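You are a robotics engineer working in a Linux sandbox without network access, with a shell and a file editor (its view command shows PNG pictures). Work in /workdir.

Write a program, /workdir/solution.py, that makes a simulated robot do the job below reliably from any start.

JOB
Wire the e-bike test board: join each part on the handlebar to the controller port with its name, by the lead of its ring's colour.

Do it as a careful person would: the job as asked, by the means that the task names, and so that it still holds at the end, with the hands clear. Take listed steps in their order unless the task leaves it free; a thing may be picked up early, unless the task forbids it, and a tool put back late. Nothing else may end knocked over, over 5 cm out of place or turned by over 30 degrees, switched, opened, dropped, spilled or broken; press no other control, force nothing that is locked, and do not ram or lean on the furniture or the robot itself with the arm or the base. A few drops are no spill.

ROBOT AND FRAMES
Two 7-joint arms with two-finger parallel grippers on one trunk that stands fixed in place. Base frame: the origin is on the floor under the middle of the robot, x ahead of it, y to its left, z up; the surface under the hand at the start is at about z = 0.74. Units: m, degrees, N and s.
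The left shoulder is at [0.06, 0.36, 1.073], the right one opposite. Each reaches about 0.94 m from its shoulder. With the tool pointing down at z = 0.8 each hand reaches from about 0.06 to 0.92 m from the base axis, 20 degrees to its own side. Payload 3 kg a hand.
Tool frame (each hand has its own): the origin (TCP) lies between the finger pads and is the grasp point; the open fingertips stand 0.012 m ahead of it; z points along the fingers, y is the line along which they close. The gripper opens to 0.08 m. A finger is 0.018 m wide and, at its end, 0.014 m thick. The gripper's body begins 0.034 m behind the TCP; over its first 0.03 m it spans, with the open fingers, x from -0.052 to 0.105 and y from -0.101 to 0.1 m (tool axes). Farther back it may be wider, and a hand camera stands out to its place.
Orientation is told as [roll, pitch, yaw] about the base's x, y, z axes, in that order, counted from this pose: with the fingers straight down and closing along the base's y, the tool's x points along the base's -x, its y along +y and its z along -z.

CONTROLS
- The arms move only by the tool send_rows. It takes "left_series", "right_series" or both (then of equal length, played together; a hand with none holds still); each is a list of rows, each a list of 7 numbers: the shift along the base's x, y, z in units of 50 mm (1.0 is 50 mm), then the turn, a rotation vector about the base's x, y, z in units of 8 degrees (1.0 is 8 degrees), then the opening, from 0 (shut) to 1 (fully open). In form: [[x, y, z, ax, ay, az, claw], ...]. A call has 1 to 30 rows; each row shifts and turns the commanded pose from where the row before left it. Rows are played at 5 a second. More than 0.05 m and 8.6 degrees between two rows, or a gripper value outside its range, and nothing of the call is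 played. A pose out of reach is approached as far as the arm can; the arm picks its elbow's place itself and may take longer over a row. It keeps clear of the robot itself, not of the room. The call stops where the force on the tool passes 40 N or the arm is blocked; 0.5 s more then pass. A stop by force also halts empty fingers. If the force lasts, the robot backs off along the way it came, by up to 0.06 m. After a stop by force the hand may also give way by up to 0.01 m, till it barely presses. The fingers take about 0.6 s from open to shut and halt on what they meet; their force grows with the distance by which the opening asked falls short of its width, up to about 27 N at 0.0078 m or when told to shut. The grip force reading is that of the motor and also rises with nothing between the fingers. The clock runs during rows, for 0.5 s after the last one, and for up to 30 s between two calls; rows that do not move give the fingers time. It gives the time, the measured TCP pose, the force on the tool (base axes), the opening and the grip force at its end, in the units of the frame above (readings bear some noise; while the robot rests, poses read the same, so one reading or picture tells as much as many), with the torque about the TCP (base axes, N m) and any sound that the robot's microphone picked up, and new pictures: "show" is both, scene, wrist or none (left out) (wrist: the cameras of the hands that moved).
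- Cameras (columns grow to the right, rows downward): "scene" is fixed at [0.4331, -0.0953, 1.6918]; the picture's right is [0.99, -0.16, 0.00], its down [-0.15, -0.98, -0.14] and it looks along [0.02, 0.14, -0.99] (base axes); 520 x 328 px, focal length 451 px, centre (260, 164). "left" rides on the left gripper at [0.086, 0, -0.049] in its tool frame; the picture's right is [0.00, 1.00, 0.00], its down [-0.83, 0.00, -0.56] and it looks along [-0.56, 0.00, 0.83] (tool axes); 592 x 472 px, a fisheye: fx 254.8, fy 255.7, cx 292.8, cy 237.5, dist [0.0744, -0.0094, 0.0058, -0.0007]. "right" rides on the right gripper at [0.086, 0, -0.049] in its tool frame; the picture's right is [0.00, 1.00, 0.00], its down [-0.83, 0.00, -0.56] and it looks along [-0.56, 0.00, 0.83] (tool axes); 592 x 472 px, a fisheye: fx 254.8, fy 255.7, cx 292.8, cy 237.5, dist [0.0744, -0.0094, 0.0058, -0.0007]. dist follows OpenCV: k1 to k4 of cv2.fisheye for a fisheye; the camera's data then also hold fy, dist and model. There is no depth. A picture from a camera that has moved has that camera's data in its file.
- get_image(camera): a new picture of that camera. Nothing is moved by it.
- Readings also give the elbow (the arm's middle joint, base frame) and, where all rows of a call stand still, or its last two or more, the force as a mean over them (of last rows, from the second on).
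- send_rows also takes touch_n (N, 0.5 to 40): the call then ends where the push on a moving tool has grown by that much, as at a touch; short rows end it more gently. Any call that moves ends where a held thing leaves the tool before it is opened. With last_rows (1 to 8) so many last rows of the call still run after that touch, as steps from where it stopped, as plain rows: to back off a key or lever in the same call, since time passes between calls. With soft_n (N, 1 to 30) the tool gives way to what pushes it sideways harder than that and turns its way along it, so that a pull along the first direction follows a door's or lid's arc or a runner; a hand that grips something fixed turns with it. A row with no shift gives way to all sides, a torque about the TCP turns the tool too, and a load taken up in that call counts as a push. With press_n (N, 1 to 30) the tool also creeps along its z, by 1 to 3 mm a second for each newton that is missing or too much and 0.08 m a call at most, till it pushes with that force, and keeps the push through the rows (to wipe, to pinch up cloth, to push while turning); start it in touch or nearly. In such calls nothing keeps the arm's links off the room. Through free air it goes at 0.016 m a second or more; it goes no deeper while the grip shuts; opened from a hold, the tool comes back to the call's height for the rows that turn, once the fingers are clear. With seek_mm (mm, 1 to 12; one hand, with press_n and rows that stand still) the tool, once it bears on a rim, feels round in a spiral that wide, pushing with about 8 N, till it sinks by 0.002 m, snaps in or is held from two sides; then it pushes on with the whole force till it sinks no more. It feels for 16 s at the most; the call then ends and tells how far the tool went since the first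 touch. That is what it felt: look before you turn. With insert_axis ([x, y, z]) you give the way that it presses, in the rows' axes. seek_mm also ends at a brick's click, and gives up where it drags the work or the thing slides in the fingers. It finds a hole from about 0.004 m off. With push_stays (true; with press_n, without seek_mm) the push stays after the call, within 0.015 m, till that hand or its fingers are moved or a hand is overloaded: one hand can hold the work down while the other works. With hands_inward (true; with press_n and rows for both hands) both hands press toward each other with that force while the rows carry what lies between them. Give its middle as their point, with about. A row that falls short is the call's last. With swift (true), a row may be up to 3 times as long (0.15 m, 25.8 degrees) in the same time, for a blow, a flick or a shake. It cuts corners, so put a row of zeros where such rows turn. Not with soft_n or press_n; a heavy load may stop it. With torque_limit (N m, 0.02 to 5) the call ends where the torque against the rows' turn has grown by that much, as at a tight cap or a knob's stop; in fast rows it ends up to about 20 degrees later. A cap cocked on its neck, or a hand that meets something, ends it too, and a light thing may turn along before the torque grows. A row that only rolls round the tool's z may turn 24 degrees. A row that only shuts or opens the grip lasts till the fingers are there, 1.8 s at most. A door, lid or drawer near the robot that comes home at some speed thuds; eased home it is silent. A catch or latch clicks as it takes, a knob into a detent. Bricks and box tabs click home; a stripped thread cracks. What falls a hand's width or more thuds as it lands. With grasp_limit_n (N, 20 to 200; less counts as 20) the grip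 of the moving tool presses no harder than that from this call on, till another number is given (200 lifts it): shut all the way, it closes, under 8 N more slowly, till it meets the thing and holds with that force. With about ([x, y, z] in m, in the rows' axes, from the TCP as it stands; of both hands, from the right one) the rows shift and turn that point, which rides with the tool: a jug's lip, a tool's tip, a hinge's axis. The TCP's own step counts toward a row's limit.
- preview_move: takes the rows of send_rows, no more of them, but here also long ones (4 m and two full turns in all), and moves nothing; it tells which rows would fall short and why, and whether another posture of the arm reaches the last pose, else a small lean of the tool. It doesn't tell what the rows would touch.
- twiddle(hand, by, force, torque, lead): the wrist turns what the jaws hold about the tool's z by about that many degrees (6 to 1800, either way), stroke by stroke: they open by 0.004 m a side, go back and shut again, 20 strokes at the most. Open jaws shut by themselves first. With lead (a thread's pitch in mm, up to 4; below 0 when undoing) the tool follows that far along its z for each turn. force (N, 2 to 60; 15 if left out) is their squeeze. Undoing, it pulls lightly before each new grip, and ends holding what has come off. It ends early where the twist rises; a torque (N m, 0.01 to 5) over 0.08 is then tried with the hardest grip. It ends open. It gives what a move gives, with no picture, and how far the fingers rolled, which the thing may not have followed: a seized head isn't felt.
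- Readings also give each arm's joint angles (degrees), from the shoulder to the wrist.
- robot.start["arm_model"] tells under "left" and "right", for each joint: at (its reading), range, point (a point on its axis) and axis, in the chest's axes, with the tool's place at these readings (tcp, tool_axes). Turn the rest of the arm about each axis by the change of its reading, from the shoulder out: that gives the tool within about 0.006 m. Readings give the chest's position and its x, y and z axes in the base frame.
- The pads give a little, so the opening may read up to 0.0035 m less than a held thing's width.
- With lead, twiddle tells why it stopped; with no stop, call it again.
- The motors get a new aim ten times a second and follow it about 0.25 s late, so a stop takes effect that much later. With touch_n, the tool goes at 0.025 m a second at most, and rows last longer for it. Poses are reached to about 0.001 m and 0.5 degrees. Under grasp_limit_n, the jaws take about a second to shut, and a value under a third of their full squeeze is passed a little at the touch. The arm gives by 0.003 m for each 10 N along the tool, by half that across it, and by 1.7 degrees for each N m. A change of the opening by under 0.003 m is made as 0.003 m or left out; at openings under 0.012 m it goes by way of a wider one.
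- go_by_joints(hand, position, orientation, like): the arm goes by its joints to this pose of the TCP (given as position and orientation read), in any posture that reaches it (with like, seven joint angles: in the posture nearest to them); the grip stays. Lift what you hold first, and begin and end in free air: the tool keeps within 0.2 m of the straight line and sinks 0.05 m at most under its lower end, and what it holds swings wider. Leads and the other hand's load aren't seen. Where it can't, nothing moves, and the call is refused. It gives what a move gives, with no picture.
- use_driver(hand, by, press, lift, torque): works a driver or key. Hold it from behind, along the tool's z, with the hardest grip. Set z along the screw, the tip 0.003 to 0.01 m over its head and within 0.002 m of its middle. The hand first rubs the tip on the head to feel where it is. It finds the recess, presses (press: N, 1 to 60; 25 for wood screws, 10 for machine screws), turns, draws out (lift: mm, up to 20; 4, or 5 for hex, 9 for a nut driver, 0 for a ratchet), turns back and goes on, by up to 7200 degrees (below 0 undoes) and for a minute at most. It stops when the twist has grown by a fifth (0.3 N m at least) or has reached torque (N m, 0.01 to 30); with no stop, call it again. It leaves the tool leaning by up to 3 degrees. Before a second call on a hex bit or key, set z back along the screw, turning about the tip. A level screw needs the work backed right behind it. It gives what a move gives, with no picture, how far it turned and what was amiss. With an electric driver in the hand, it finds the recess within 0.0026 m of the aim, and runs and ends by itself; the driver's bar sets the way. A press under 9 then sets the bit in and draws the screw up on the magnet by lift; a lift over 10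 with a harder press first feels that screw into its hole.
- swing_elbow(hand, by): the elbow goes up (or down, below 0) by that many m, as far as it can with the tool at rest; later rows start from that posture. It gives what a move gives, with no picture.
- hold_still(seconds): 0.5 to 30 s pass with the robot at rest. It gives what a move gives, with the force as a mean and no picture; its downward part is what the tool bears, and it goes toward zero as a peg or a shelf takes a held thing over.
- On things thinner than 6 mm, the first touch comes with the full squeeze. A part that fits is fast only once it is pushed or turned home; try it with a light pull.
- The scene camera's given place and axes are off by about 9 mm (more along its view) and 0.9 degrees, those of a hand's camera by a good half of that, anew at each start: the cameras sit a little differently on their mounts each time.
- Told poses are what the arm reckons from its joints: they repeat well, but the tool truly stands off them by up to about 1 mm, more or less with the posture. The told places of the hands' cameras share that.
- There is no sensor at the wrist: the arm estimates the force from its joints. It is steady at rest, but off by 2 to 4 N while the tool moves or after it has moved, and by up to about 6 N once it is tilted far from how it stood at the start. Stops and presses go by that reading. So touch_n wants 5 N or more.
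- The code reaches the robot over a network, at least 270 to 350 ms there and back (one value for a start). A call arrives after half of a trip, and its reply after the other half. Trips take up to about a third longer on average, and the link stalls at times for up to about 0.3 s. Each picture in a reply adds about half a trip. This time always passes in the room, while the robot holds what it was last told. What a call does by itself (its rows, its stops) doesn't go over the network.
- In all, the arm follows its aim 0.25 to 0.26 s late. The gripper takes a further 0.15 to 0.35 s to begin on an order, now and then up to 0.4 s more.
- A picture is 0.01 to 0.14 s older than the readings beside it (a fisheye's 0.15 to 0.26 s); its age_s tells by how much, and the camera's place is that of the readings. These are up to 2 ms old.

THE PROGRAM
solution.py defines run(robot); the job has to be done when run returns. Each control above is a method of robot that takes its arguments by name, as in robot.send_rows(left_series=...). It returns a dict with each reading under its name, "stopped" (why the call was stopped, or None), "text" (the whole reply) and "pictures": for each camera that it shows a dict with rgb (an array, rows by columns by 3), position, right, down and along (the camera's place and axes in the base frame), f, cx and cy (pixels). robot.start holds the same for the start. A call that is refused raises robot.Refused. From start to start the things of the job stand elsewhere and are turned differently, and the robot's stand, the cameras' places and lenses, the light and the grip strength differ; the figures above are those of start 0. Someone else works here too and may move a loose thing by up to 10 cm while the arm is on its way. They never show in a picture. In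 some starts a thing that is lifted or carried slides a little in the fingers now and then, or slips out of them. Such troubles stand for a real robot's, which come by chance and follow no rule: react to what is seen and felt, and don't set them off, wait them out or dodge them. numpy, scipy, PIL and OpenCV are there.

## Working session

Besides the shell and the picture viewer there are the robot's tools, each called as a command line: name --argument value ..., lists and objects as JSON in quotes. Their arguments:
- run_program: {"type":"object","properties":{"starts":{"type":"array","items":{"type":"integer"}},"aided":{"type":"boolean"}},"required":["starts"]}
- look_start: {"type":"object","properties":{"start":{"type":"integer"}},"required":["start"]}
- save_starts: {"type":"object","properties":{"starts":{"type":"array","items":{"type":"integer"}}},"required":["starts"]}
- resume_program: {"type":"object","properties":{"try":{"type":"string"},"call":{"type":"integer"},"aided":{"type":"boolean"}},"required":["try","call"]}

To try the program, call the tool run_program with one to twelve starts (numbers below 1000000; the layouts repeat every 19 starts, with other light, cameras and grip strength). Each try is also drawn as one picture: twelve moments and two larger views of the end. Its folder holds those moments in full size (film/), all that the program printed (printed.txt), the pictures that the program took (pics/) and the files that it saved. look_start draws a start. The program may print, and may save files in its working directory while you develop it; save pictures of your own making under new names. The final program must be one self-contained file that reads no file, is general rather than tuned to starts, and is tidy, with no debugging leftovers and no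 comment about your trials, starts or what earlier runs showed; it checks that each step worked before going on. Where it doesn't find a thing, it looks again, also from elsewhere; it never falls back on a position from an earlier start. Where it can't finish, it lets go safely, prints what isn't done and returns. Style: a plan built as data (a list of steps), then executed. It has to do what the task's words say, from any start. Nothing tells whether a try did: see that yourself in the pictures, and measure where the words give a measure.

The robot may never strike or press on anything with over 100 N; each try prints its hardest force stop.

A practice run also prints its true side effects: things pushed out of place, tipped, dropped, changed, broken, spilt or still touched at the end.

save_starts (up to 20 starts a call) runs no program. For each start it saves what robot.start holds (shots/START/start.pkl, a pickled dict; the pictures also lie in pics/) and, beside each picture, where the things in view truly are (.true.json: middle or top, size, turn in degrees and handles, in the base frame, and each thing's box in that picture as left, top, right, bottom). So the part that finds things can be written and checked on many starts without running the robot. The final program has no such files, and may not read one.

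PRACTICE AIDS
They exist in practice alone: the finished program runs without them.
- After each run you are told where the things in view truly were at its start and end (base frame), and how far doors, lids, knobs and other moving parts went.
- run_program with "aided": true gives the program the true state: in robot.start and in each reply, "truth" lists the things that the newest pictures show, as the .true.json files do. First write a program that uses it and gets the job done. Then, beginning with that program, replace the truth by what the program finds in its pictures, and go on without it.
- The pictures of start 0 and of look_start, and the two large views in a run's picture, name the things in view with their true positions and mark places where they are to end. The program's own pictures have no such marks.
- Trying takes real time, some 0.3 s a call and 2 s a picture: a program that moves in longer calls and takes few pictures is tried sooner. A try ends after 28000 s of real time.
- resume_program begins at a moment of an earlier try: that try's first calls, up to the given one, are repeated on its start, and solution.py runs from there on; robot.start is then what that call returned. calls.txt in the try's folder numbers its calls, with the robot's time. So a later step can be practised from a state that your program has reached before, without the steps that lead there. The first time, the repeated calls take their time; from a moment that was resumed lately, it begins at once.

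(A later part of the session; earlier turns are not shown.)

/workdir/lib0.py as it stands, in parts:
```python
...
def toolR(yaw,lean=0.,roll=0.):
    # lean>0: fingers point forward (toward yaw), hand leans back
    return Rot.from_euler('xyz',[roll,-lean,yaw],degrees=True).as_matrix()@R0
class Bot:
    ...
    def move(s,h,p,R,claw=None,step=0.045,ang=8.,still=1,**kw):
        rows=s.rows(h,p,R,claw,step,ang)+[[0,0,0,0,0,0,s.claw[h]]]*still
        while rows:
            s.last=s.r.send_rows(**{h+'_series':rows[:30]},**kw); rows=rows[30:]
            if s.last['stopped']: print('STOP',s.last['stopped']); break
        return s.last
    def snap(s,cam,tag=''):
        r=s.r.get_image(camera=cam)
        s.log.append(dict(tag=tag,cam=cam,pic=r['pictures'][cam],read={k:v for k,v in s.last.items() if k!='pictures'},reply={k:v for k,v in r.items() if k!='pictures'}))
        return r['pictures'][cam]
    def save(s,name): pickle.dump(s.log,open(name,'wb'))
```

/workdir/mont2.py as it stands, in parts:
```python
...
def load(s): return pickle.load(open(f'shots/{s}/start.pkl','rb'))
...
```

run_program --starts '[0]' --aided true

```text
start 0: the program ran to its end; ended at 42 s after 31 calls; force stops 0; side effects: none; picture: runs/002_start0/film.png
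truly, at the start (base frame, m): orange lead middle [0.502, -0.077, 0.743]; orange plug middle [0.378, 0.05, 0.746], turned 44.0 degrees; orange plug middle [0.626, -0.204, 0.746], turned -136.0 degrees; yellow lead middle [0.543, 0.039, 0.743]; yellow plug middle [0.42, 0.168, 0.746], turned 43.0 degrees; yellow plug middle [0.665, -0.09, 0.746], turned -137.0 degrees; green lead middle [0.43, -0.043, 0.743]; green plug middle [0.314, 0.092, 0.746], turned 40.0 degrees; green plug middle [0.545, -0.178, 0.746], turned -140.0 degrees; blue lead middle [0.475, -0.013, 0.743]; blue plug middle [0.349, 0.113, 0.746], turned 45.0 degrees; blue plug middle [0.601, -0.138, 0.746], turned -135.0 degrees; red lead middle [0.545, -0.037, 0.743]; red plug middle [0.416, 0.086, 0.746], turned 47.0 degrees; red plug middle [0.674, -0.159, 0.746], turned -133.0 degrees
truly, at the end (base frame, m): orange lead middle [0.502, -0.077, 0.743]; orange plug middle [0.378, 0.05, 0.746], turned 44.0 degrees; orange plug middle [0.626, -0.204, 0.746], turned -136.0 degrees; yellow lead middle [0.543, 0.039, 0.743]; yellow plug middle [0.42, 0.168, 0.746], turned 43.0 degrees; yellow plug middle [0.665, -0.09, 0.746], turned -137.0 degrees; green lead middle [0.43, -0.043, 0.743]; green plug middle [0.314, 0.092, 0.746], turned 40.0 degrees; green plug middle [0.545, -0.178, 0.746], turned -140.0 degrees; blue lead middle [0.475, -0.013, 0.743]; blue plug middle [0.349, 0.113, 0.746], turned 45.0 degrees; blue plug middle [0.601, -0.138, 0.746], turned -135.0 degrees; red lead middle [0.545, -0.037, 0.743]; red plug middle [0.416, 0.086, 0.746], turned 47.0 degrees; red plug middle [0.674, -0.159, 0.746], turned -133.0 degrees
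 52.5] [-1.5, -1.3, 0.7] 18.8
0.0 -0.1 0.87 80 20 [0.4893, 0.0143, 0.8697] [0.1, -19.9, 79.8] [-4.9, 25.5, 42.1, 133.3, -9.2, 13.7, -38.8] [-1.3, 0.6, -0.2] 22.4
0.0 -0.06 0.81 45 0 [0.5181, 0.0427, 0.8103] [-0.2, -0.3, 45.2] [26.7, 34.1, 14.6, 113.4, -15.0, 33.9, 6.1] [0.3, -1.6, -0.1] 25.2
-0.06 -0.06 0.81 45 0 [0.4752, 0.0852, 0.8097] [0.1, 0.0, 45.1] [31.5, 34.2, 15.4, 113.4, -15.1, 34.2, 11.9] [-0.9, -0.7, 0.9] 27.3
0.06 -0.06 0.81 45 0 [0.5601, -0.0004, 0.8103] [0.2, 0.0, 45.1] [21.6, 35.0, 14.2, 111.7, -13.9, 35.0, -0.3] [-1.6, -2.0, 1.9] 29.7
0.16 -0.06 0.87 45 0 [0.6308, -0.0703, 0.8703] [-0.2, 0.3, 44.7] [13.6, 31.4, 14.4, 106.5, -11.2, 43.6, -10.6] [-2.3, -1.3, 1.8] 32.0
-0.16 -0.06 0.87 45 0 [0.4036, 0.1563, 0.8698] [0.0, -0.2, 45.0] [37.5, 29.2, 19.7, 111.7, -14.4, 41.3, 20.8] [-0.6, 0.5, -0.1] 35.4
t: 38.3
left_position: [0.3501, 0.5495, 1.1004]
left_orientation: [0.0, 0.0, -0.1]
left_ft_force: [0.2, 0.2, -0.6]
left_mean force: [0.38, 0.13, -0.36]
left_torque: [-0.05, 0.01, 0.17]
left_gripper_width: 0.08
left_gripper_force: 0.1
left_joint angles: [-9.4, -40.4, -20.5, 149.2, -14.0, 70.0, -20.5]
left_elbow: [-0.089, 0.3649, 1.3639]
right_position: [0.4751, 0.0, 0.8999]
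right_orientation: [-0.3, 0.0, 45.2]
right_ft_force: [-1.8, -0.1, 1.0]
right_mean force: [-0.9, -0.71, 1.34]
right_torque: [0.06, -0.13, 0.04]
right_gripper_width: 0.0126
right_gripper_force: 0.0
right_joint angles: [22.1, 15.4, 18.8, 127.2, -8.4, 38.4, 1.7]
right_elbow: [0.198, -0.2752, 1.3569]
right joints allow a turn about the tool's z of: [120.0, -240.0]
chest position: [0.0001, 0.0001, 1.073]
chest axes: [[1.0, 0.0, 0.0], [0.0, 1.0, 0.0], [0.0, 0.0, 1.0]]
t: 40.7
left_position: [0.35, 0.5497, 1.1004]
left_orientation: [0.0, 0.0, 0.0]
left_ft_force: [0.5, 0.2, -0.4]
left_mean force: [0.29, 0.1, -0.42]
left_torque: [-0.03, 0.04, 0.2]
left_gripper_width: 0.08
left_gripper_force: 0.0
left_joint angles: [-9.4, -40.5, -20.6, 149.2, -14.0, 70.0, -20.5]
left_elbow: [-0.089, 0.3649, 1.3639]
right_position: [0.4752, 0.0, 0.8999]
right_orientation: [0.1, 0.3, 45.2]
right_ft_force: [-1.7, 0.5, 1.4]
right_mean force: [-1.62, 0.48, 1.44]
right_torque: [-0.04, -0.08, 0.08]
right_gripper_width: 0.0
right_gripper_force: 21.2
right_joint angles: [21.9, 15.6, 19.0, 126.9, -7.9, 38.8, 1.2]
right_elbow: [0.1978, -0.2749, 1.356]
right joints allow a turn about the tool's z of: [120.0, -240.0]
chest position: [0.0001, 0.0001, 1.073]
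chest axes: [[1.0, 0.0, 0.0], [0.0, 1.0, 0.0], [0.0, 0.0, 1.0]]
```

```bash
cd /workdir; ls -R runs/002_start0 | head -70; head -50 runs/002_start0/printed.txt; cat runs/002_start0/calls.txt | head -20 | cut -c1-200; ls
```

```text
runs/002_start0:
calls.txt
film
film.png
log.pkl
pics
printed.txt
solution.py

runs/002_start0/film:
00_0s.png
01_3s.png
02_8s.png
03_8s.png
04_14s.png
05_19s.png
06_25s.png
07_32s.png
08_38s.png
09_38s.png
10_42s.png
11_42s.png

runs/002_start0/pics:
000_left.json
000_left.png
000_right.json
000_right.png
000_scene.json
000_scene.png
002_scene.json
002_scene.png
004_right.json
004_right.png
007_right.json
007_right.png
009_right.json
009_right.png
012_right.json
012_right.png
014_right.json
014_right.png
017_right.json
017_right.png
019_right.json
019_right.png
022_right.json
022_right.png
024_right.json
024_right.png
026_right.json
026_right.png
029_right.json
029_right.png
031_right.json
031_right.png
034_right.json
034_right.png
036_right.json
036_right.png
037_scene.json
037_scene.png
/workdir/runs/002_start0
t: 2.9
left_position: [0.3497, 0.5499, 1.1006]
left_orientation: [0.0, 0.0, 0.0]
left_ft_force: [0.7, -0.1, -0.1]
left_torque: [0.02, -0.06, 0.0]
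left_gripper_width: 0.08
left_gripper_force: 0.0
left_joint angles: [-9.4, -40.5, -20.6, 149.2, -14.0, 70.1, -20.5]
left_elbow: [-0.0892, 0.3652, 1.363]
right_position: [0.6185, -0.306, 1.0425]
right_orientation: [0.0, 0.1, 0.0]
right_ft_force: [0.6, -0.2, 0.0]
right_torque: [-0.08, 0.13, 0.02]
right_gripper_width: 0.08
right_gripper_force: 0.0
right_joint angles: [5.5, 3.9, 0.0, 118.0, 0.0, 58.2, 5.5]
right_elbow: [0.1629, -0.35, 1.383]
left joints allow a turn about the tool's z of: [230.0, -210.0]
chest position: [0.0001, 0.0001, 1.073]
chest axes: [[1.0, 0.0001, 0.0], [-0.0001, 1.0, 0.0], [0.0, 0.0, 1.0]]
0 -0.12 1.0 45 0 [0.4753, 0.0001, 1.0001] [0.1, -0.1, 45.1] [23.1, 5.1, 18.1, 123.5, -1.9, 51.5, -2.8] [-1.3, -0.6, 1.3] 6.2
0 -0.08 0.92 45 0 [0.5034, 0.0284, 0.9196] [-0.3, 0.1, 45.1] [24.9, 19.0, 16.9, 118.1, -8.2, 44.1, 1.7] [0.3, -0.4, 0.5] 8.4
-0.12 -0.08 0.92 45 0 [0.4186, 0.1135, 0.9211] [0.3, 0.0, 44.9] [33.2, 19.8, 20.3, 117.1, -9.2, 44.5, 14.1] [-1.7, 0.6, 1.5] 10.7
0.12 -0.08 0.92 45 0 [0.5887, -0.0569, 0.9192] [-0.2, 0.1, 45.1] [16.9, 21.7, 13.6, 113.6, -7.3, 45.5, -10.3] [0.2, -0.2, 2.2] 13.7
0.0 -0.1 0.87 45 20 [0.4888, 0.0148, 0.8704] [0.1, -20.1, 45.0] [27.3, 18.9, 11.7, 136.2, -12.1, 5.4, 4.6] [0.3, 0.4, 0.1] 16.1
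0.0 -0.1 0.87 10 20 [0.489, 0.0142, 0.8696] [0.0, -19.9, 9.8] [61.3, 19.5, -20.5, 133.9, -20.3, 11.7, 52.5] [-1.5, -1.3, 0.7] 18.8
0.0 -0.1 0.87 80 20 [0.4893, 0.0143, 0.8697] [0.1, -19.9, 79.8] [-4.9, 25.5, 42.1, 133.3, -9.2, 13.7, -38.8] [-1.3, 0.6, -0.2] 22.4
0.0 -0.06 0.81 45 0 [0.5181, 0.0427, 0.8103] [-0.2, -0.3, 45.2] [26.7, 34.1, 14.6, 113.4, -15.0, 33.9, 6.1] [0.3, -1.6, -0.1] 25.2
-0.06 -0.06 0.81 45 0 [0.4752, 0.0852, 0.8097] [0.1, 0.0, 45.1] [31.5, 34.2, 15.4, 113.4, -15.1, 34.2, 11.9] [-0.9, -0.7, 0.9] 27.3
0.06 -0.06 0.81 45 0 [0.5601, -0.0004, 0.8103] [0.2, 0.0, 45.1] [21.6, 35.0, 14.2, 111.7, -13.9, 35.0, -0.3] [-1.6, -2.0, 1.9] 29.7
0.16 -0.06 0.87 45 0 [0.6308, -0.0703, 0.8703] [-0.2, 0.3, 44.7] [13.6, 31.4, 14.4, 106.5, -11.2, 43.6, -10.6] [-2.3, -1.3, 1.8] 32.0
-0.16 -0.06 0.87 45 0 [0.4036, 0.1563, 0.8698] [0.0, -0.2, 45.0] [37.5, 29.2, 19.7, 111.7, -14.4, 41.3, 20.8] [-0.6, 0.5, -0.1] 35.4
t: 38.3
left_position: [0.3501, 0.5495, 1.1004]
left_orientation: [0.0, 0.0, -0.1]
left_ft_force: [0.2, 0.2, -0.6]
left_mean force: [0.38, 0.13, -0.36]
left_torque: [-0.05, 0.01, 0.17]
left_gripper_width: 0.08
left_gripper_force: 0.1
left_joint angles: [-9.4, -40.4, -20.5, 149.2, -14.0, 70.0, -20.5]
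left_elbow: [-0.089, 0.3649, 1.3639]
right_position: [0.4751, 0.0, 0.8999]
right_orientation: [-0.3, 0.0, 45.2]
right_ft_force: [-1.8, -0.1, 1.0]
right_mean force: [-0.9, -0.71, 1.34]
right_torque: [0.06, -0.13, 0.04]
right_gripper_width: 0.0126
right_gripper_force: 0.0
1 2.9 s send_rows
2 3.2 s get_image
3 6.2 s send_rows
4 6.6 s get_image
5 8.4 s send_rows
6 8.7 s get_image
7 10.7 s send_rows
8 11.1 s get_image
9 13.7 s send_rows
10 14.0 s get_image
11 16.1 s send_rows
12 16.4 s get_image
13 18.8 s send_rows
14 19.2 s get_image
15 22.4 s send_rows
16 22.7 s get_image
17 25.2 s send_rows
18 25.5 s get_image
19 27.3 s send_rows
20 27.6 s get_image
lib0.py
mont.py
mont2.py
pics
runs
shots
solution.py
start0
v
```

```bash
cd /workdir; cat > showlog.py <<'E'
import pickle,sys,cv2,numpy as np
def mont(ims,cols,scale=1.):
    ims=[cv2.resize(i,None,fx=scale,fy=scale,interpolation=cv2.INTER_CUBIC) for i in ims]
    h=max(i.shape[0] for i in ims); w=max(i.shape[1] for i in ims)
    ims=[np.pad(i,((0,h-i.shape[0]),(0,w-i.shape[1]),(0,0))) for i in ims]
    while len(ims)%cols: ims.append(np.zeros_like(ims[0]))
    return np.vstack([np.hstack(ims[i:i+cols]) for i in range(0,len(ims),cols)])
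if __name__=='__main__':
    L=pickle.load(open(sys.argv[1],'rb')); idx=[int(x) for x in sys.argv[2].split(',')]
    ims=[]
    for i in idx:
        im=L[i]['pic']['rgb']
        im=(im[::-1,::-1] if L[i]['cam']!='scene' else im).copy()
        cv2.putText(im,f"{i} {L[i]['tag']}",(5,20),0,0.6,(255,255,0),2); ims.append(im)
    cv2.imwrite('v/m.png',mont(ims,int(sys.argv[3]),float(sys.argv[4]))[:,:,::-1])
E
python3 showlog.py runs/002_start0/log.pkl 2,5,8,11,12,13 3 1.0; python3 -c "
import pickle
L=pickle.load(open('runs/002_start0/log.pkl','rb'))
print(L[3]['reply'].keys()); print(L[3]['reply']['text']); print(L[3]['read'].keys())"
```

```text
dict_keys(['stopped', 'text', 'taken', 'truth'])
taken
dict_keys(['stopped', 'text', 't', 'left_position', 'left_orientation', 'left_ft_force', 'left_mean force', 'left_torque', 'left_gripper_width', 'left_gripper_force', 'left_joint angles', 'left_elbow', 'right_position', 'right_orientation', 'right_ft_force', 'right_mean force', 'right_torque', 'right_gripper_width', 'right_gripper_force', 'right_joint angles', 'right_elbow', "right joints allow a turn about the tool's z of", 'chest position', 'chest axes', 'truth'])
```

View /workdir/v/m.png

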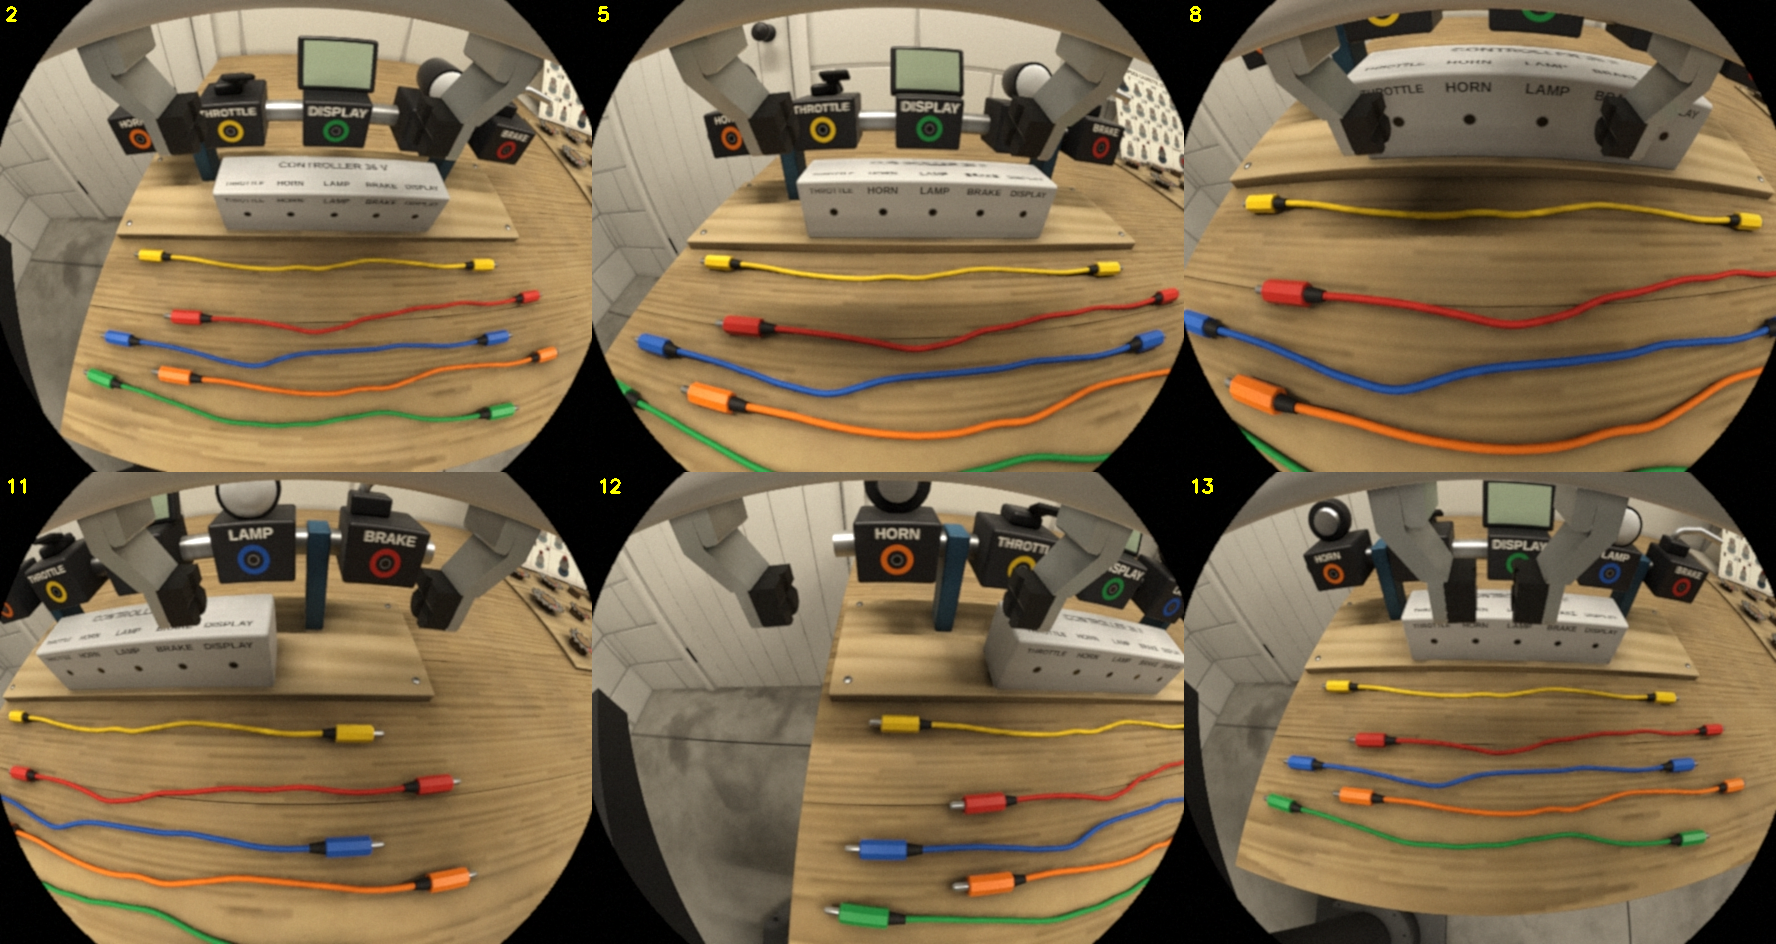

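```bash
cd /workdir; cat > geo.py <<'E'
import numpy as np, cv2
def project(pic,P):
    P=np.asarray(P,float); M=np.array([pic['right'],pic['down'],pic['along']])
    q=(P-pic['position'])@M.T
    if 'dist' not in pic:
        return np.stack([pic['cx']+pic['f']*q[...,0]/q[...,2],pic['cy']+pic['f']*q[...,1]/q[...,2]],-1)
    r=np.hypot(q[...,0],q[...,1]); th=np.arctan2(r,q[...,2]); k=pic['dist']; t2=th*th
    s=th*(1+t2*(k[0]+t2*(k[1]+t2*(k[2]+t2*k[3]))))/np.maximum(r,1e-12)
    return np.stack([pic['cx']+pic['f']*s*q[...,0],pic['cy']+pic['fy']*s*q[...,1]],-1)
def ray(pic,px):
    px=np.asarray(px,float); M=np.array([pic['right'],pic['down'],pic['along']])
    x=(px[...,0]-pic['cx'])/pic['f']; y=(px[...,1]-pic['cy'])/pic.get('fy',pic['f'])
    if 'dist' not in pic: q=np.stack([x,y,np.ones_like(x)],-1)
    else:
        rd=np.hypot(x,y); th=rd.copy(); k=pic['dist']
        for _ in range(12):
            t2=th*th; th=rd/(1+t2*(k[0]+t2*(k[1]+t2*(k[2]+t2*k[3]))))
        s=np.sin(th)/np.maximum(rd,1e-12); q=np.stack([x*s,y*s,np.cos(th)],-1)
    d=q@M; return d/np.linalg.norm(d,axis=-1,keepdims=True)
def rectify(pic,o,a,b,ra,rb,res):
    A,B=np.meshgrid(np.arange(ra[0],ra[1],res),np.arange(rb[1],rb[0],-res))
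    P=np.asarray(o)+A[...,None]*np.asarray(a)+B[...,None]*np.asarray(b)
    m=project(pic,P).astype(np.float32)
    return cv2.remap(pic['rgb'],m[...,0],m[...,1],cv2.INTER_CUBIC)
def tri(pics,pxs):
    A=np.zeros((3,3)); b=np.zeros(3)
    for p,x in zip(pics,pxs):
        d=ray(p,x); M=np.eye(3)-np.outer(d,d); A+=M; b+=M@p['position']
    return np.linalg.solve(A,b)
U=np.array([1,-1,0])/2**.5; N=np.array([1,1,0])/2**.5; Z=np.array([0,0,1.])
E
python3 - <<'E'
import pickle,numpy as np,cv2
from geo import *
from showlog import mont
L=pickle.load(open('runs/002_start0/log.pkl','rb'))
P=[l['pic'] for l in L]
f=lambda x,y:(591-x,471-y)
for nm,obs in dict(lampport=[(2,(334,215)),(5,(933-592,212)),(8,(1542-1184,121)),(11,(138,669-472)),(12,(1112-592,675-472))],
  thr=[(2,(247,213)),(5,(833-592,212)),(8,(1398-1184,121)),(11,(70,673-472)),(12,(1037-592,669-472))],
  dis=[(2,(415,216)),(5,(1023-592,214)),(8,(1663-1184,135)),(11,(233,665-472))],
  green=[(2,(336,131)),(5,(929-592,128)),(12,(1113-592,589-472))],
  yellow=[(2,(230,131)),(5,(822-592,130)),(11,(56,592-472))],
  orange=[(2,(139,137)),(5,(731-592,138)),(12,(897-592,560-472))],
  red=[(2,(506,150)),(5,(1101-592,147)),(11,(384,562-472))],
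  blue=[(13,(1609-1184,573-472)),(11,(253,560-472)),(12,(1174-592,607-472))],
  ).items():
    X=tri([P[i] for i,_ in obs],[f(*x) for _,x in obs])
    print(nm,X.round(4),round(X@U,4),round(X@N,4),[np.round(project(P[i],X)-f(*x),1) for i,x in obs])
ims=[P[11]['rgb'][::-1,::-1][20:200,170:470],P[12]['rgb'][::-1,::-1][290:470,180:480],P[13]['rgb'][::-1,::-1][0:180,160:460],P[14]['rgb'][::-1,::-1][0:180,160:460]]
cv2.imwrite('v/m.png',mont(ims,2,3)[:,:,::-1])
E
```

```text
lampport [0.5684 0.0458 0.7859] 0.3695 0.4343 [array([-0.3, -0.9]), array([-0.3,  3.8]), array([-1.6, -1.9]), array([ 0.5, -1.8]), array([1.7, 0.5])]
thr [0.5131 0.1043 0.785 ] 0.289 0.4366 [array([-0.2, -1.3]), array([-0.3,  3.8]), array([-0.5, -1.9]), array([-0.1, -1.1]), array([1.1, 0.3])]
dis [ 0.6262 -0.0094  0.7843] 0.4495 0.4362 [array([ 0.8, -0.6]), array([0.1, 3.8]), array([ 0.1, -2.2]), array([-1.1, -1.7])]
green [0.6069 0.0835 0.8392] 0.3701 0.4882 [array([-0.1, -1.3]), array([-0.6,  1.9]), array([ 1.1, -0.4])]
yellow [0.5404 0.1544 0.8386] 0.273 0.4913 [array([ 0.4, -0.8]), array([0.4, 2.4]), array([-1.3, -1.3])]
orange [0.473  0.2205 0.8397] 0.1785 0.4904 [array([-1. , -2.3]), array([-0.3,  2.3]), array([1.6, 0.3])]
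red [ 0.7405 -0.0511  0.8394] 0.5597 0.4875 [array([ 0.5, -0.4]), array([0.4, 2.7]), array([-1.2, -3.3])]
blue [0.6708 0.0145 0.8421] 0.4641 0.4846 [array([-1.3,  0.1]), array([ 1. , -0.4]), array([0.7, 0.3])]
```

View /workdir/v/m.png

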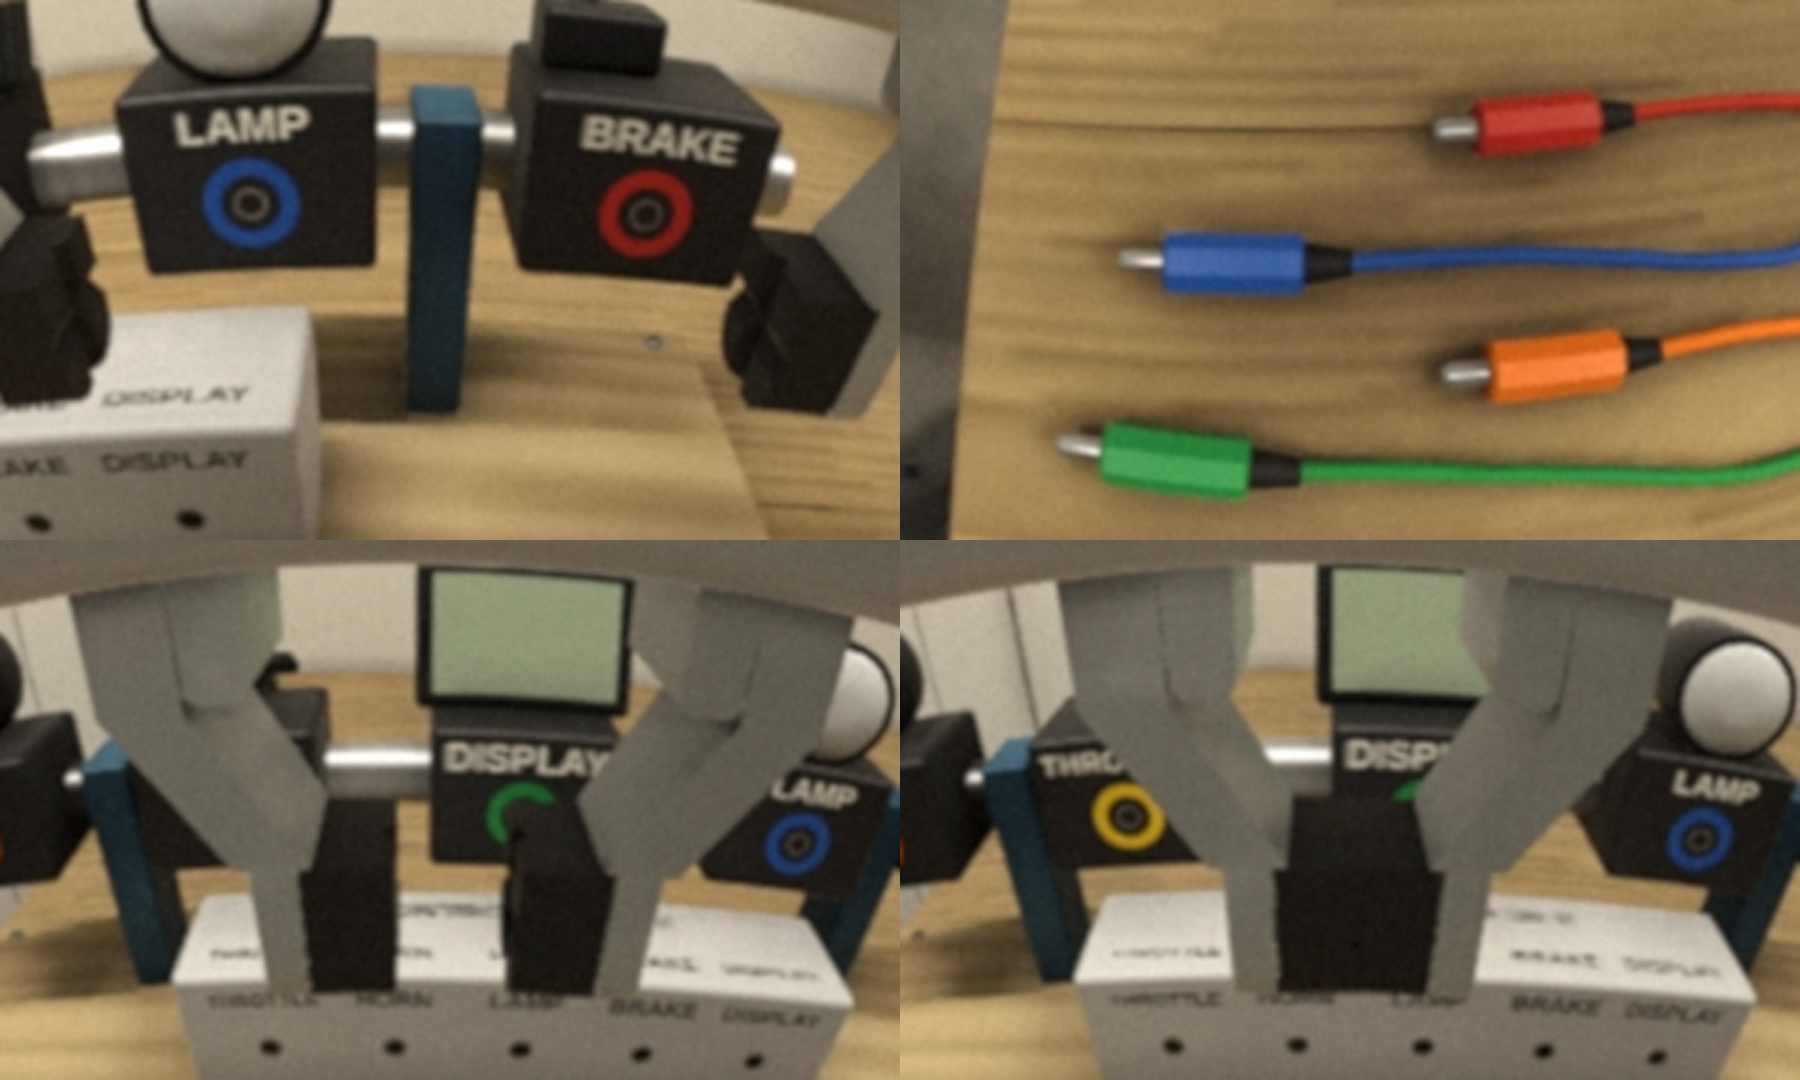

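```bash
cd /workdir; cat > ba0.py <<'E'
import pickle,numpy as np,cv2
from geo import *
from showlog import mont
from scipy.optimize import least_squares
from scipy.spatial.transform import Rotation as Rot
L=pickle.load(open('runs/002_start0/log.pkl','rb'))
P=[l['pic'] for l in L if l['cam']=='right']
def corr(pic,c):
    M=np.array([pic['right'],pic['down'],pic['along']]); q=dict(pic)
    q['position']=pic['position']+c[:3]@M
    M2=Rot.from_rotvec(c[3:6]).as_matrix().T@M
    q['right'],q['down'],q['along']=M2
    if len(c)>6: q['f']=pic['f']*(1+c[6]); q['fy']=pic['fy']*(1+c[6])
    if len(c)>7: q['cx']=pic['cx']+c[7]*100; q['cy']=pic['cy']+c[8]*100
    return q
X=np.array([(0.3695+0.04*(i-2))*U+0.435*N+0.785*Z for i in range(5)]+[(0.3695+0.095*(i-2))*U+0.489*N+0.84*Z for i in range(5)])
res=0.00025
g=np.arange(-0.016,0.016,res); A,B=np.meshgrid(g,g); Rr=np.hypot(A,B)
def detect(pic,x,k):
    px=project(pic,x)
    if not(5<px[0]<587 and 5<px[1]<467): return None
    G=np.arange(-0.024,0.024,res); AA,BB=np.meshgrid(G,G)
    m=project(pic,x+AA[...,None]*U+BB[...,None]*Z).astype(np.float32)
    im=cv2.remap(pic['rgb'],m[...,0],m[...,1],cv2.INTER_CUBIC).astype(np.float32)
    if k<5:
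        f=im.mean(2); n=24; t=np.clip((Rr-0.003)/0.0012,-1,1)[64-n:64+n+1,64-n:64+n+1]
    else:
        f=im.max(2)-im.min(2); n=56; t=np.clip((0.002-abs(Rr-0.0095))/0.001,-1,1)[64-n:64+n+1,64-n:64+n+1]
    s=cv2.matchTemplate(f,t.astype(np.float32),cv2.TM_CCOEFF_NORMED)
    _,v,_,(j,i)=cv2.minMaxLoc(s)
    if v<0.8 or i in(0,s.shape[0]-1) or j in (0,s.shape[1]-1): return None
    dj=0.5*(s[i,j-1]-s[i,j+1])/(s[i,j-1]-2*s[i,j]+s[i,j+1]); di=0.5*(s[i-1,j]-s[i+1,j])/(s[i-1,j]-2*s[i,j]+s[i+1,j])
    return project(pic,x+(G[j+n]+dj*res)*U+(G[i+n]+di*res)*Z),v
for NP in (6,6,7,9):
    c=np.zeros(NP) if 'c' not in globals() else np.r_[c,np.zeros(NP-len(c))]
    obs=[]
    for i,p in enumerate(P):
        for k in range(10):
            d=detect(corr(p,c),X[k],k)
            if d is not None: obs.append((i,k,d[0],d[1]))
    def r(v):
        Q=[corr(p,v[:NP]) for p in P]; Y=v[NP:].reshape(-1,3)
        return np.concatenate([project(Q[i],Y[k])-px for i,k,px,_ in obs])
    s=least_squares(r,np.r_[c,X.ravel()],loss='soft_l1',f_scale=0.5,x_scale=0.01)
    c=s.x[:NP]; X=s.x[NP:].reshape(-1,3); e=r(s.x).reshape(-1,2)
    cov=np.linalg.inv(s.jac.T@s.jac)*e.var()
    print(len(obs),'rms',e.std(0),'c mm',c[:3]*1e3,'deg',np.degrees(c[3:6]),c[6:],'sd',np.sqrt(np.diag(cov))[:NP]*1e3)
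    print(np.c_[X@U,X@N,X[:,2]].round(4))
    if NP==6: pickle.dump((c,X),open('cal0.pkl','wb'))
    if NP==6:
      for i in range(len(P)):
        ee=np.array([e[j] for j,o in enumerate(obs) if o[0]==i]); print(i,len(ee),ee.mean(0).round(2),ee.std(0).round(2))
E
python3 ba0.py
```

```text
106 rms [0.14835825 0.0999088 ] c mm [ 3.74306628  2.39058456 10.15370346] deg [-0.05210029  0.16573439 -0.39147964] [] sd [0.09047774 0.13381068 0.10095284 0.25326802 0.20333675 0.15011137]
[[0.2846 0.444  0.7789]
 [0.3245 0.4441 0.7788]
 [0.3645 0.4441 0.7788]
 [0.4045 0.4443 0.7788]
 [0.4444 0.4444 0.7787]
 [0.1745 0.496  0.8339]
 [0.2695 0.496  0.8339]
 [0.3646 0.4966 0.8338]
 [0.4594 0.4964 0.8338]
 [0.5545 0.4967 0.8338]]
0 10 [ 0.11 -0.08] [0.07 0.06]
1 9 [ 0.05 -0.03] [0.09 0.05]
2 8 [0.06 0.1 ] [0.05 0.05]
3 8 [-0.04  0.02] [0.11 0.06]
4 9 [ 0.08 -0.04] [0.11 0.04]
5 9 [0.06 0.04] [0.04 0.08]
6 8 [-0.14  0.18] [0.2  0.05]
7 4 [ 0.01 -0.17] [0.34 0.01]
8 4 [-0.03 -0.05] [0.06 0.02]
9 4 [-0.17 -0.17] [0.15 0.07]
10 8 [-0.04  0.03] [0.1  0.08]
11 8 [-0.13 -0.03] [0.12 0.05]
12 8 [0.02 0.01] [0.09 0.05]
13 9 [0.01 0.04] [0.08 0.04]
106 rms [0.1450828 0.0995812] c mm [ 3.7419756   2.39207599 10.15247248] deg [-0.05166085  0.16731662 -0.39200592] [] sd [0.08897926 0.13159242 0.0992787  0.24903835 0.19967531 0.14767665]
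[[0.2846 0.444  0.7789]
 [0.3245 0.4441 0.7788]
 [0.3645 0.4441 0.7788]
 [0.4045 0.4443 0.7788]
 [0.4444 0.4444 0.7787]
 [0.1745 0.496  0.8339]
 [0.2695 0.496  0.8339]
 [0.3646 0.4966 0.8338]
 [0.4594 0.4964 0.8338]
 [0.5545 0.4967 0.8338]]
0 10 [ 0.11 -0.08] [0.07 0.06]
1 9 [ 0.05 -0.03] [0.09 0.05]
2 8 [0.07 0.1 ] [0.04 0.05]
3 8 [-0.04  0.02] [0.11 0.06]
4 9 [ 0.08 -0.04] [0.11 0.04]
5 9 [0.06 0.04] [0.04 0.08]
6 8 [-0.14  0.18] [0.2  0.05]
7 4 [-0.01 -0.16] [0.31 0.01]
8 4 [-0.03 -0.05] [0.06 0.02]
9 4 [-0.16 -0.18] [0.15 0.07]
10 8 [-0.04  0.03] [0.1  0.08]
11 8 [-0.13 -0.03] [0.12 0.05]
12 8 [0.02 0.01] [0.09 0.04]
13 9 [0.   0.04] [0.09 0.04]
106 rms [0.14360531 0.10060261] c mm [ 3.7513882   2.35021642 10.06627407] deg [-0.05781581  0.16353599 -0.39190578] [0.00046921] sd [0.08913452 0.13755188 0.13176771 0.27040375 0.20927845 0.14722407
 0.47064142]
[[0.2846 0.444  0.7789]
 [0.3245 0.4441 0.7788]
 [0.3645 0.4441 0.7788]
 [0.4045 0.4443 0.7788]
 [0.4444 0.4444 0.7787]
 [0.1745 0.4961 0.8339]
 [0.2695 0.4961 0.8339]
 [0.3646 0.4966 0.8337]
 [0.4594 0.4964 0.8338]
 [0.5545 0.4967 0.8337]]
106 rms [0.11937176 0.10085785] c mm [3.37515984 2.05228389 9.98748993] deg [ 0.06206958 -0.19191529 -0.35410831] [ 0.00132502 -0.01840638 -0.00690123] sd [0.100643   0.14030478 0.1206302  0.61052147 0.99217788 0.16075641
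 0.46375564 2.95632357 1.81642566]
[[0.2848 0.444  0.7786]
 [0.3247 0.4441 0.7786]
 [0.3647 0.4441 0.7786]
 [0.4047 0.4442 0.7786]
 [0.4446 0.4443 0.7785]
 [0.1746 0.4962 0.8336]
 [0.2697 0.4961 0.8336]
 [0.3647 0.4965 0.8336]
 [0.4595 0.4964 0.8336]
 [0.5547 0.4968 0.8336]]
```

```bash
cd /workdir; cat >> geo.py <<'E'
from scipy.spatial.transform import Rotation as Rot
def corr(pic,c):
    M=np.array([pic['right'],pic['down'],pic['along']]); q=dict(pic)
    q['position']=pic['position']+c[:3]@M
    q['right'],q['down'],q['along']=Rot.from_rotvec(c[3:6]).as_matrix().T@M
    return q
def grid(im,ra,rb,res,step=0.01):
    im=im.copy()
    for a in np.arange(np.ceil(ra[0]/step)*step,ra[1],step):
        x=int(round((a-ra[0])/res)); big=abs(round(a/step))%5==0
        cv2.line(im,(x,0),(x,14 if big else 7),(0,255,255),1)
        if big: cv2.putText(im,f'{a*1000:.0f}',(x-10,26),0,0.4,(0,255,255),1)
    for b in np.arange(np.ceil(rb[0]/step)*step,rb[1],step):
        y=int(round((rb[1]-b)/res)); big=abs(round(b/step))%2==0
        cv2.line(im,(0,y),(14 if big else 7,y),(0,255,255),1)
        if big: cv2.putText(im,f'{b*1000:.0f}',(16,y+4),0,0.4,(0,255,255),1)
    return im
E
python3 - <<'E'
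import pickle,numpy as np,cv2
from geo import *
from showlog import mont
L=pickle.load(open('runs/002_start0/log.pkl','rb'))
c,X=pickle.load(open('cal0.pkl','rb'))
P=[corr(l['pic'],c) if l['cam']=='right' else l['pic'] for l in L]
O=X[2].copy(); O[2]=0
ims=[]
ra=(-0.26,0.26)
for i,n,rb in [(5,0,(0.73,0.83)),(5,0.0523,(0.79,0.93))]:
    ims.append(grid(rectify(P[i],O+n*N,U,Z,ra,rb,0.0003),ra,rb,0.0003))
rb=(-0.25,0.14)
ims.append(grid(rectify(P[1],O+0.752*Z,U,N,ra,rb,0.0003),ra,rb,0.0003)[:700])
cv2.imwrite('v/m.png',np.vstack(ims)[:,:,::-1])
print(O)
E
```

```text
[0.5717321  0.05629912 0.        ]
```

View /workdir/v/m.png

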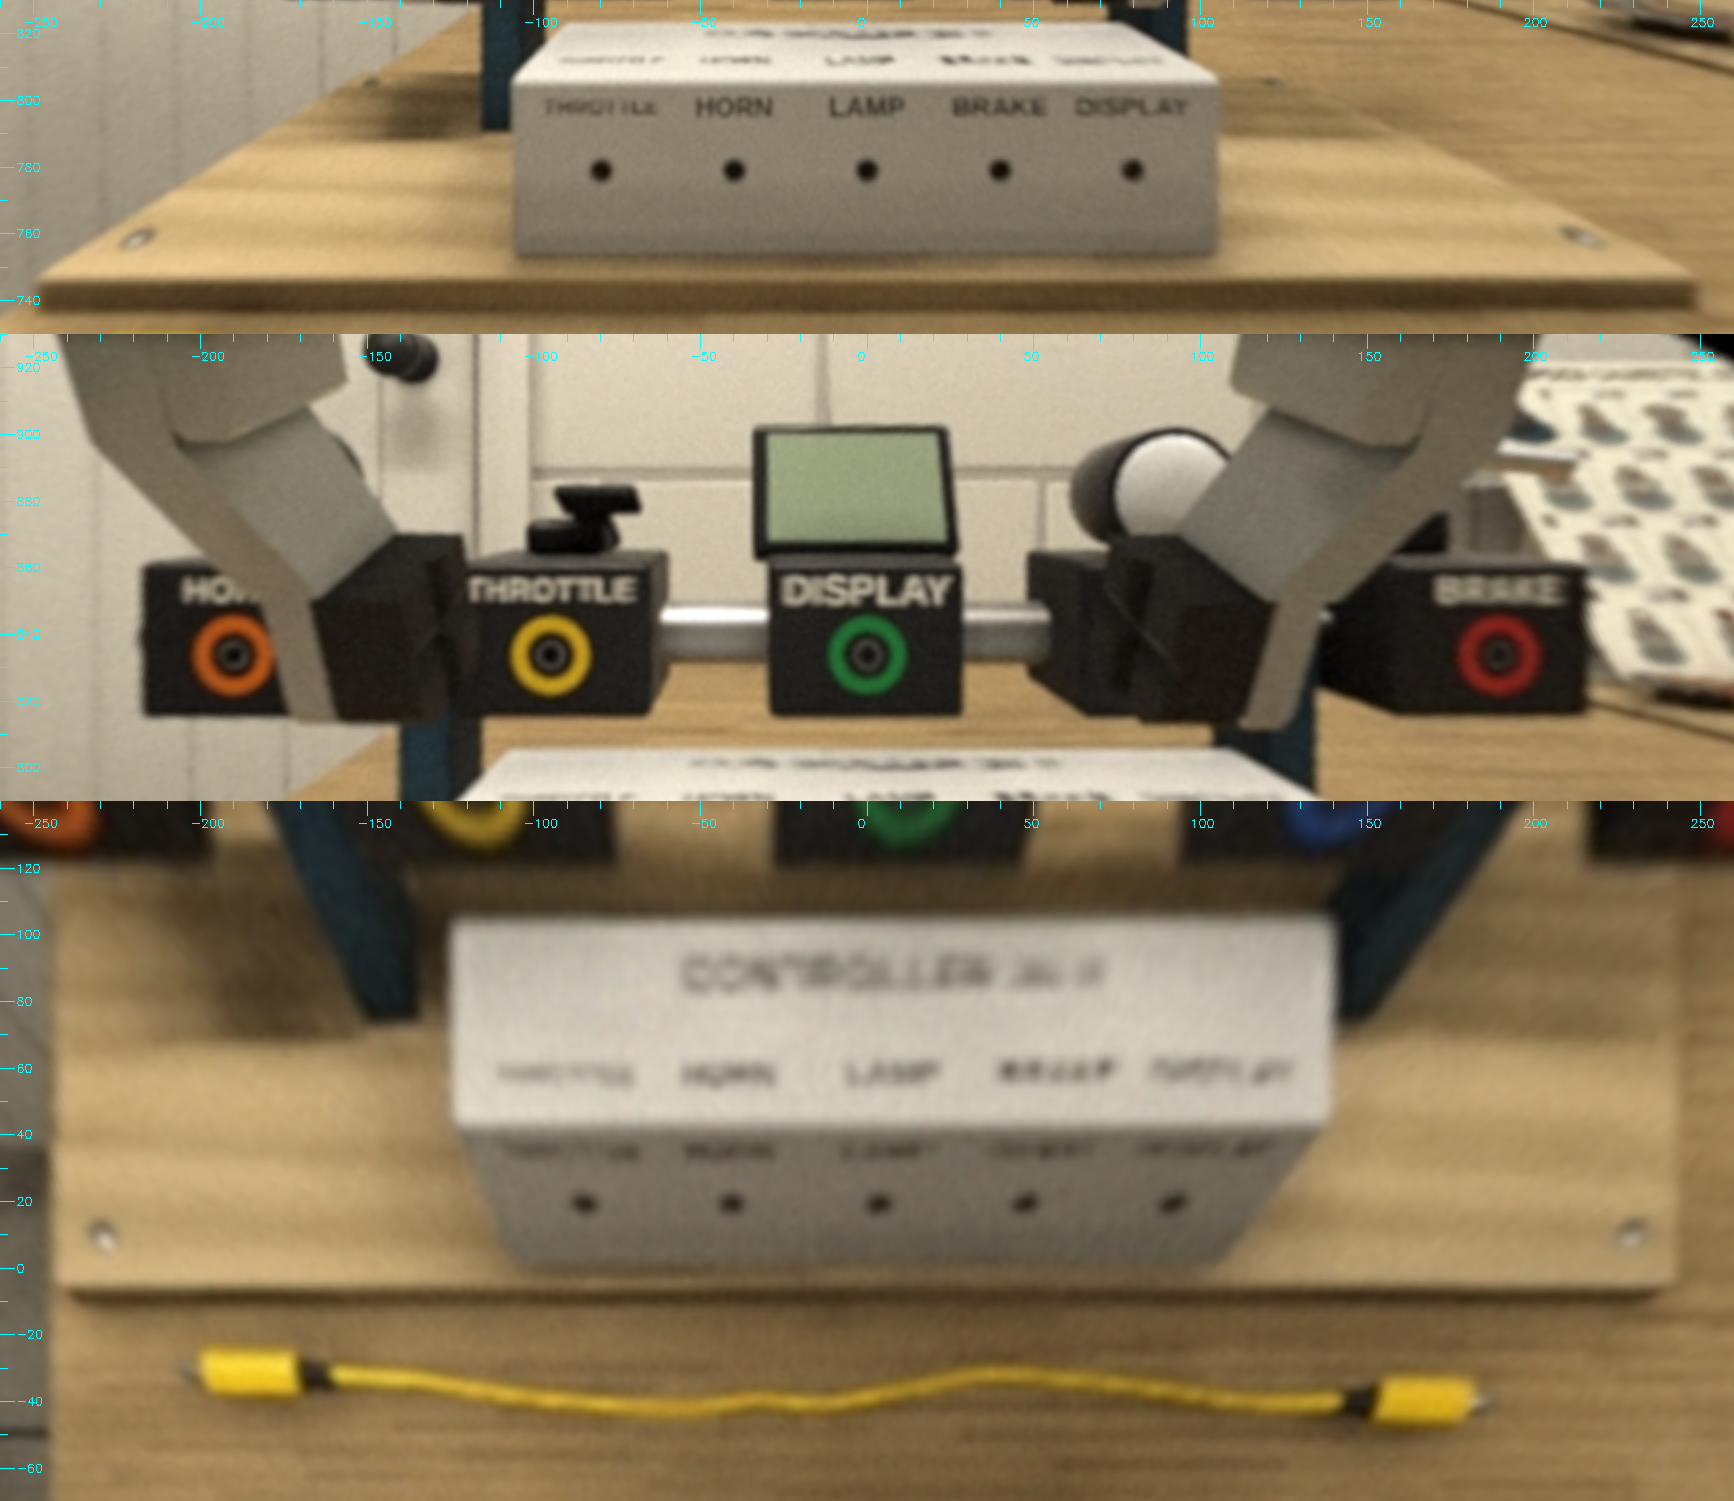

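```bash
cd /workdir; cat > solution.py <<'E'
exec(open('/workdir/lib0.py').read())
def run(robot):
    b=Bot(robot)
    U=np.array([1,-1,0])/2**.5; N=np.array([1,1,0])/2**.5; Z=np.array([0,0,1.])
    O=np.array([0.5717,0.0563,0])
    b.move('left',[0.35,0.55,1.1],toolR(0))
    for (u,n,z,yaw,lean) in [(0,0.02,1.02,45,0),(0.19,0.04,0.99,45,-20),(0.1,0.04,0.99,45,-20),(0.0,0.04,0.99,45,-20),(-0.1,0.04,0.99,45,-20),(-0.19,0.04,0.99,45,-20),(0.2,0.05,1.0,135,0),(0.33,0.05,0.92,135,0),(0.33,0.05,0.86,135,20)]:
        b.move('right',O+u*U+n*N+z*Z,toolR(yaw,lean),still=2)
        print(u,n,z,yaw,lean,b.last['right_position'],b.last['right_orientation'],b.last['right_joint angles'],b.last['right_ft_force'],b.last['t'])
        b.snap('right')
    b.move('right',O+0.33*U+0.05*N+1.05*Z,toolR(100,0))
    b.move('right',[0.5,-0.15,1.1],toolR(0,0),claw=13/80,still=3)
    b.move('left',[0.5,0.17,1.1],toolR(-90,0))
    b.move('left',[0.5,0.1,1.12],toolR(-90,25),still=2)
    b.snap('left')
    b.move('right',[0.5,-0.15,1.1],toolR(45,0),still=3)
    b.snap('left')
    b.move('right',[0.5,-0.15,1.1],toolR(90,0),still=3)
    b.snap('left')
    b.move('right',[0.5,-0.15,1.1],toolR(0,0,45),still=3)
    b.snap('left')
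    b.snap('scene')
    b.save('log.pkl')
E
```

```text
(no output)
```

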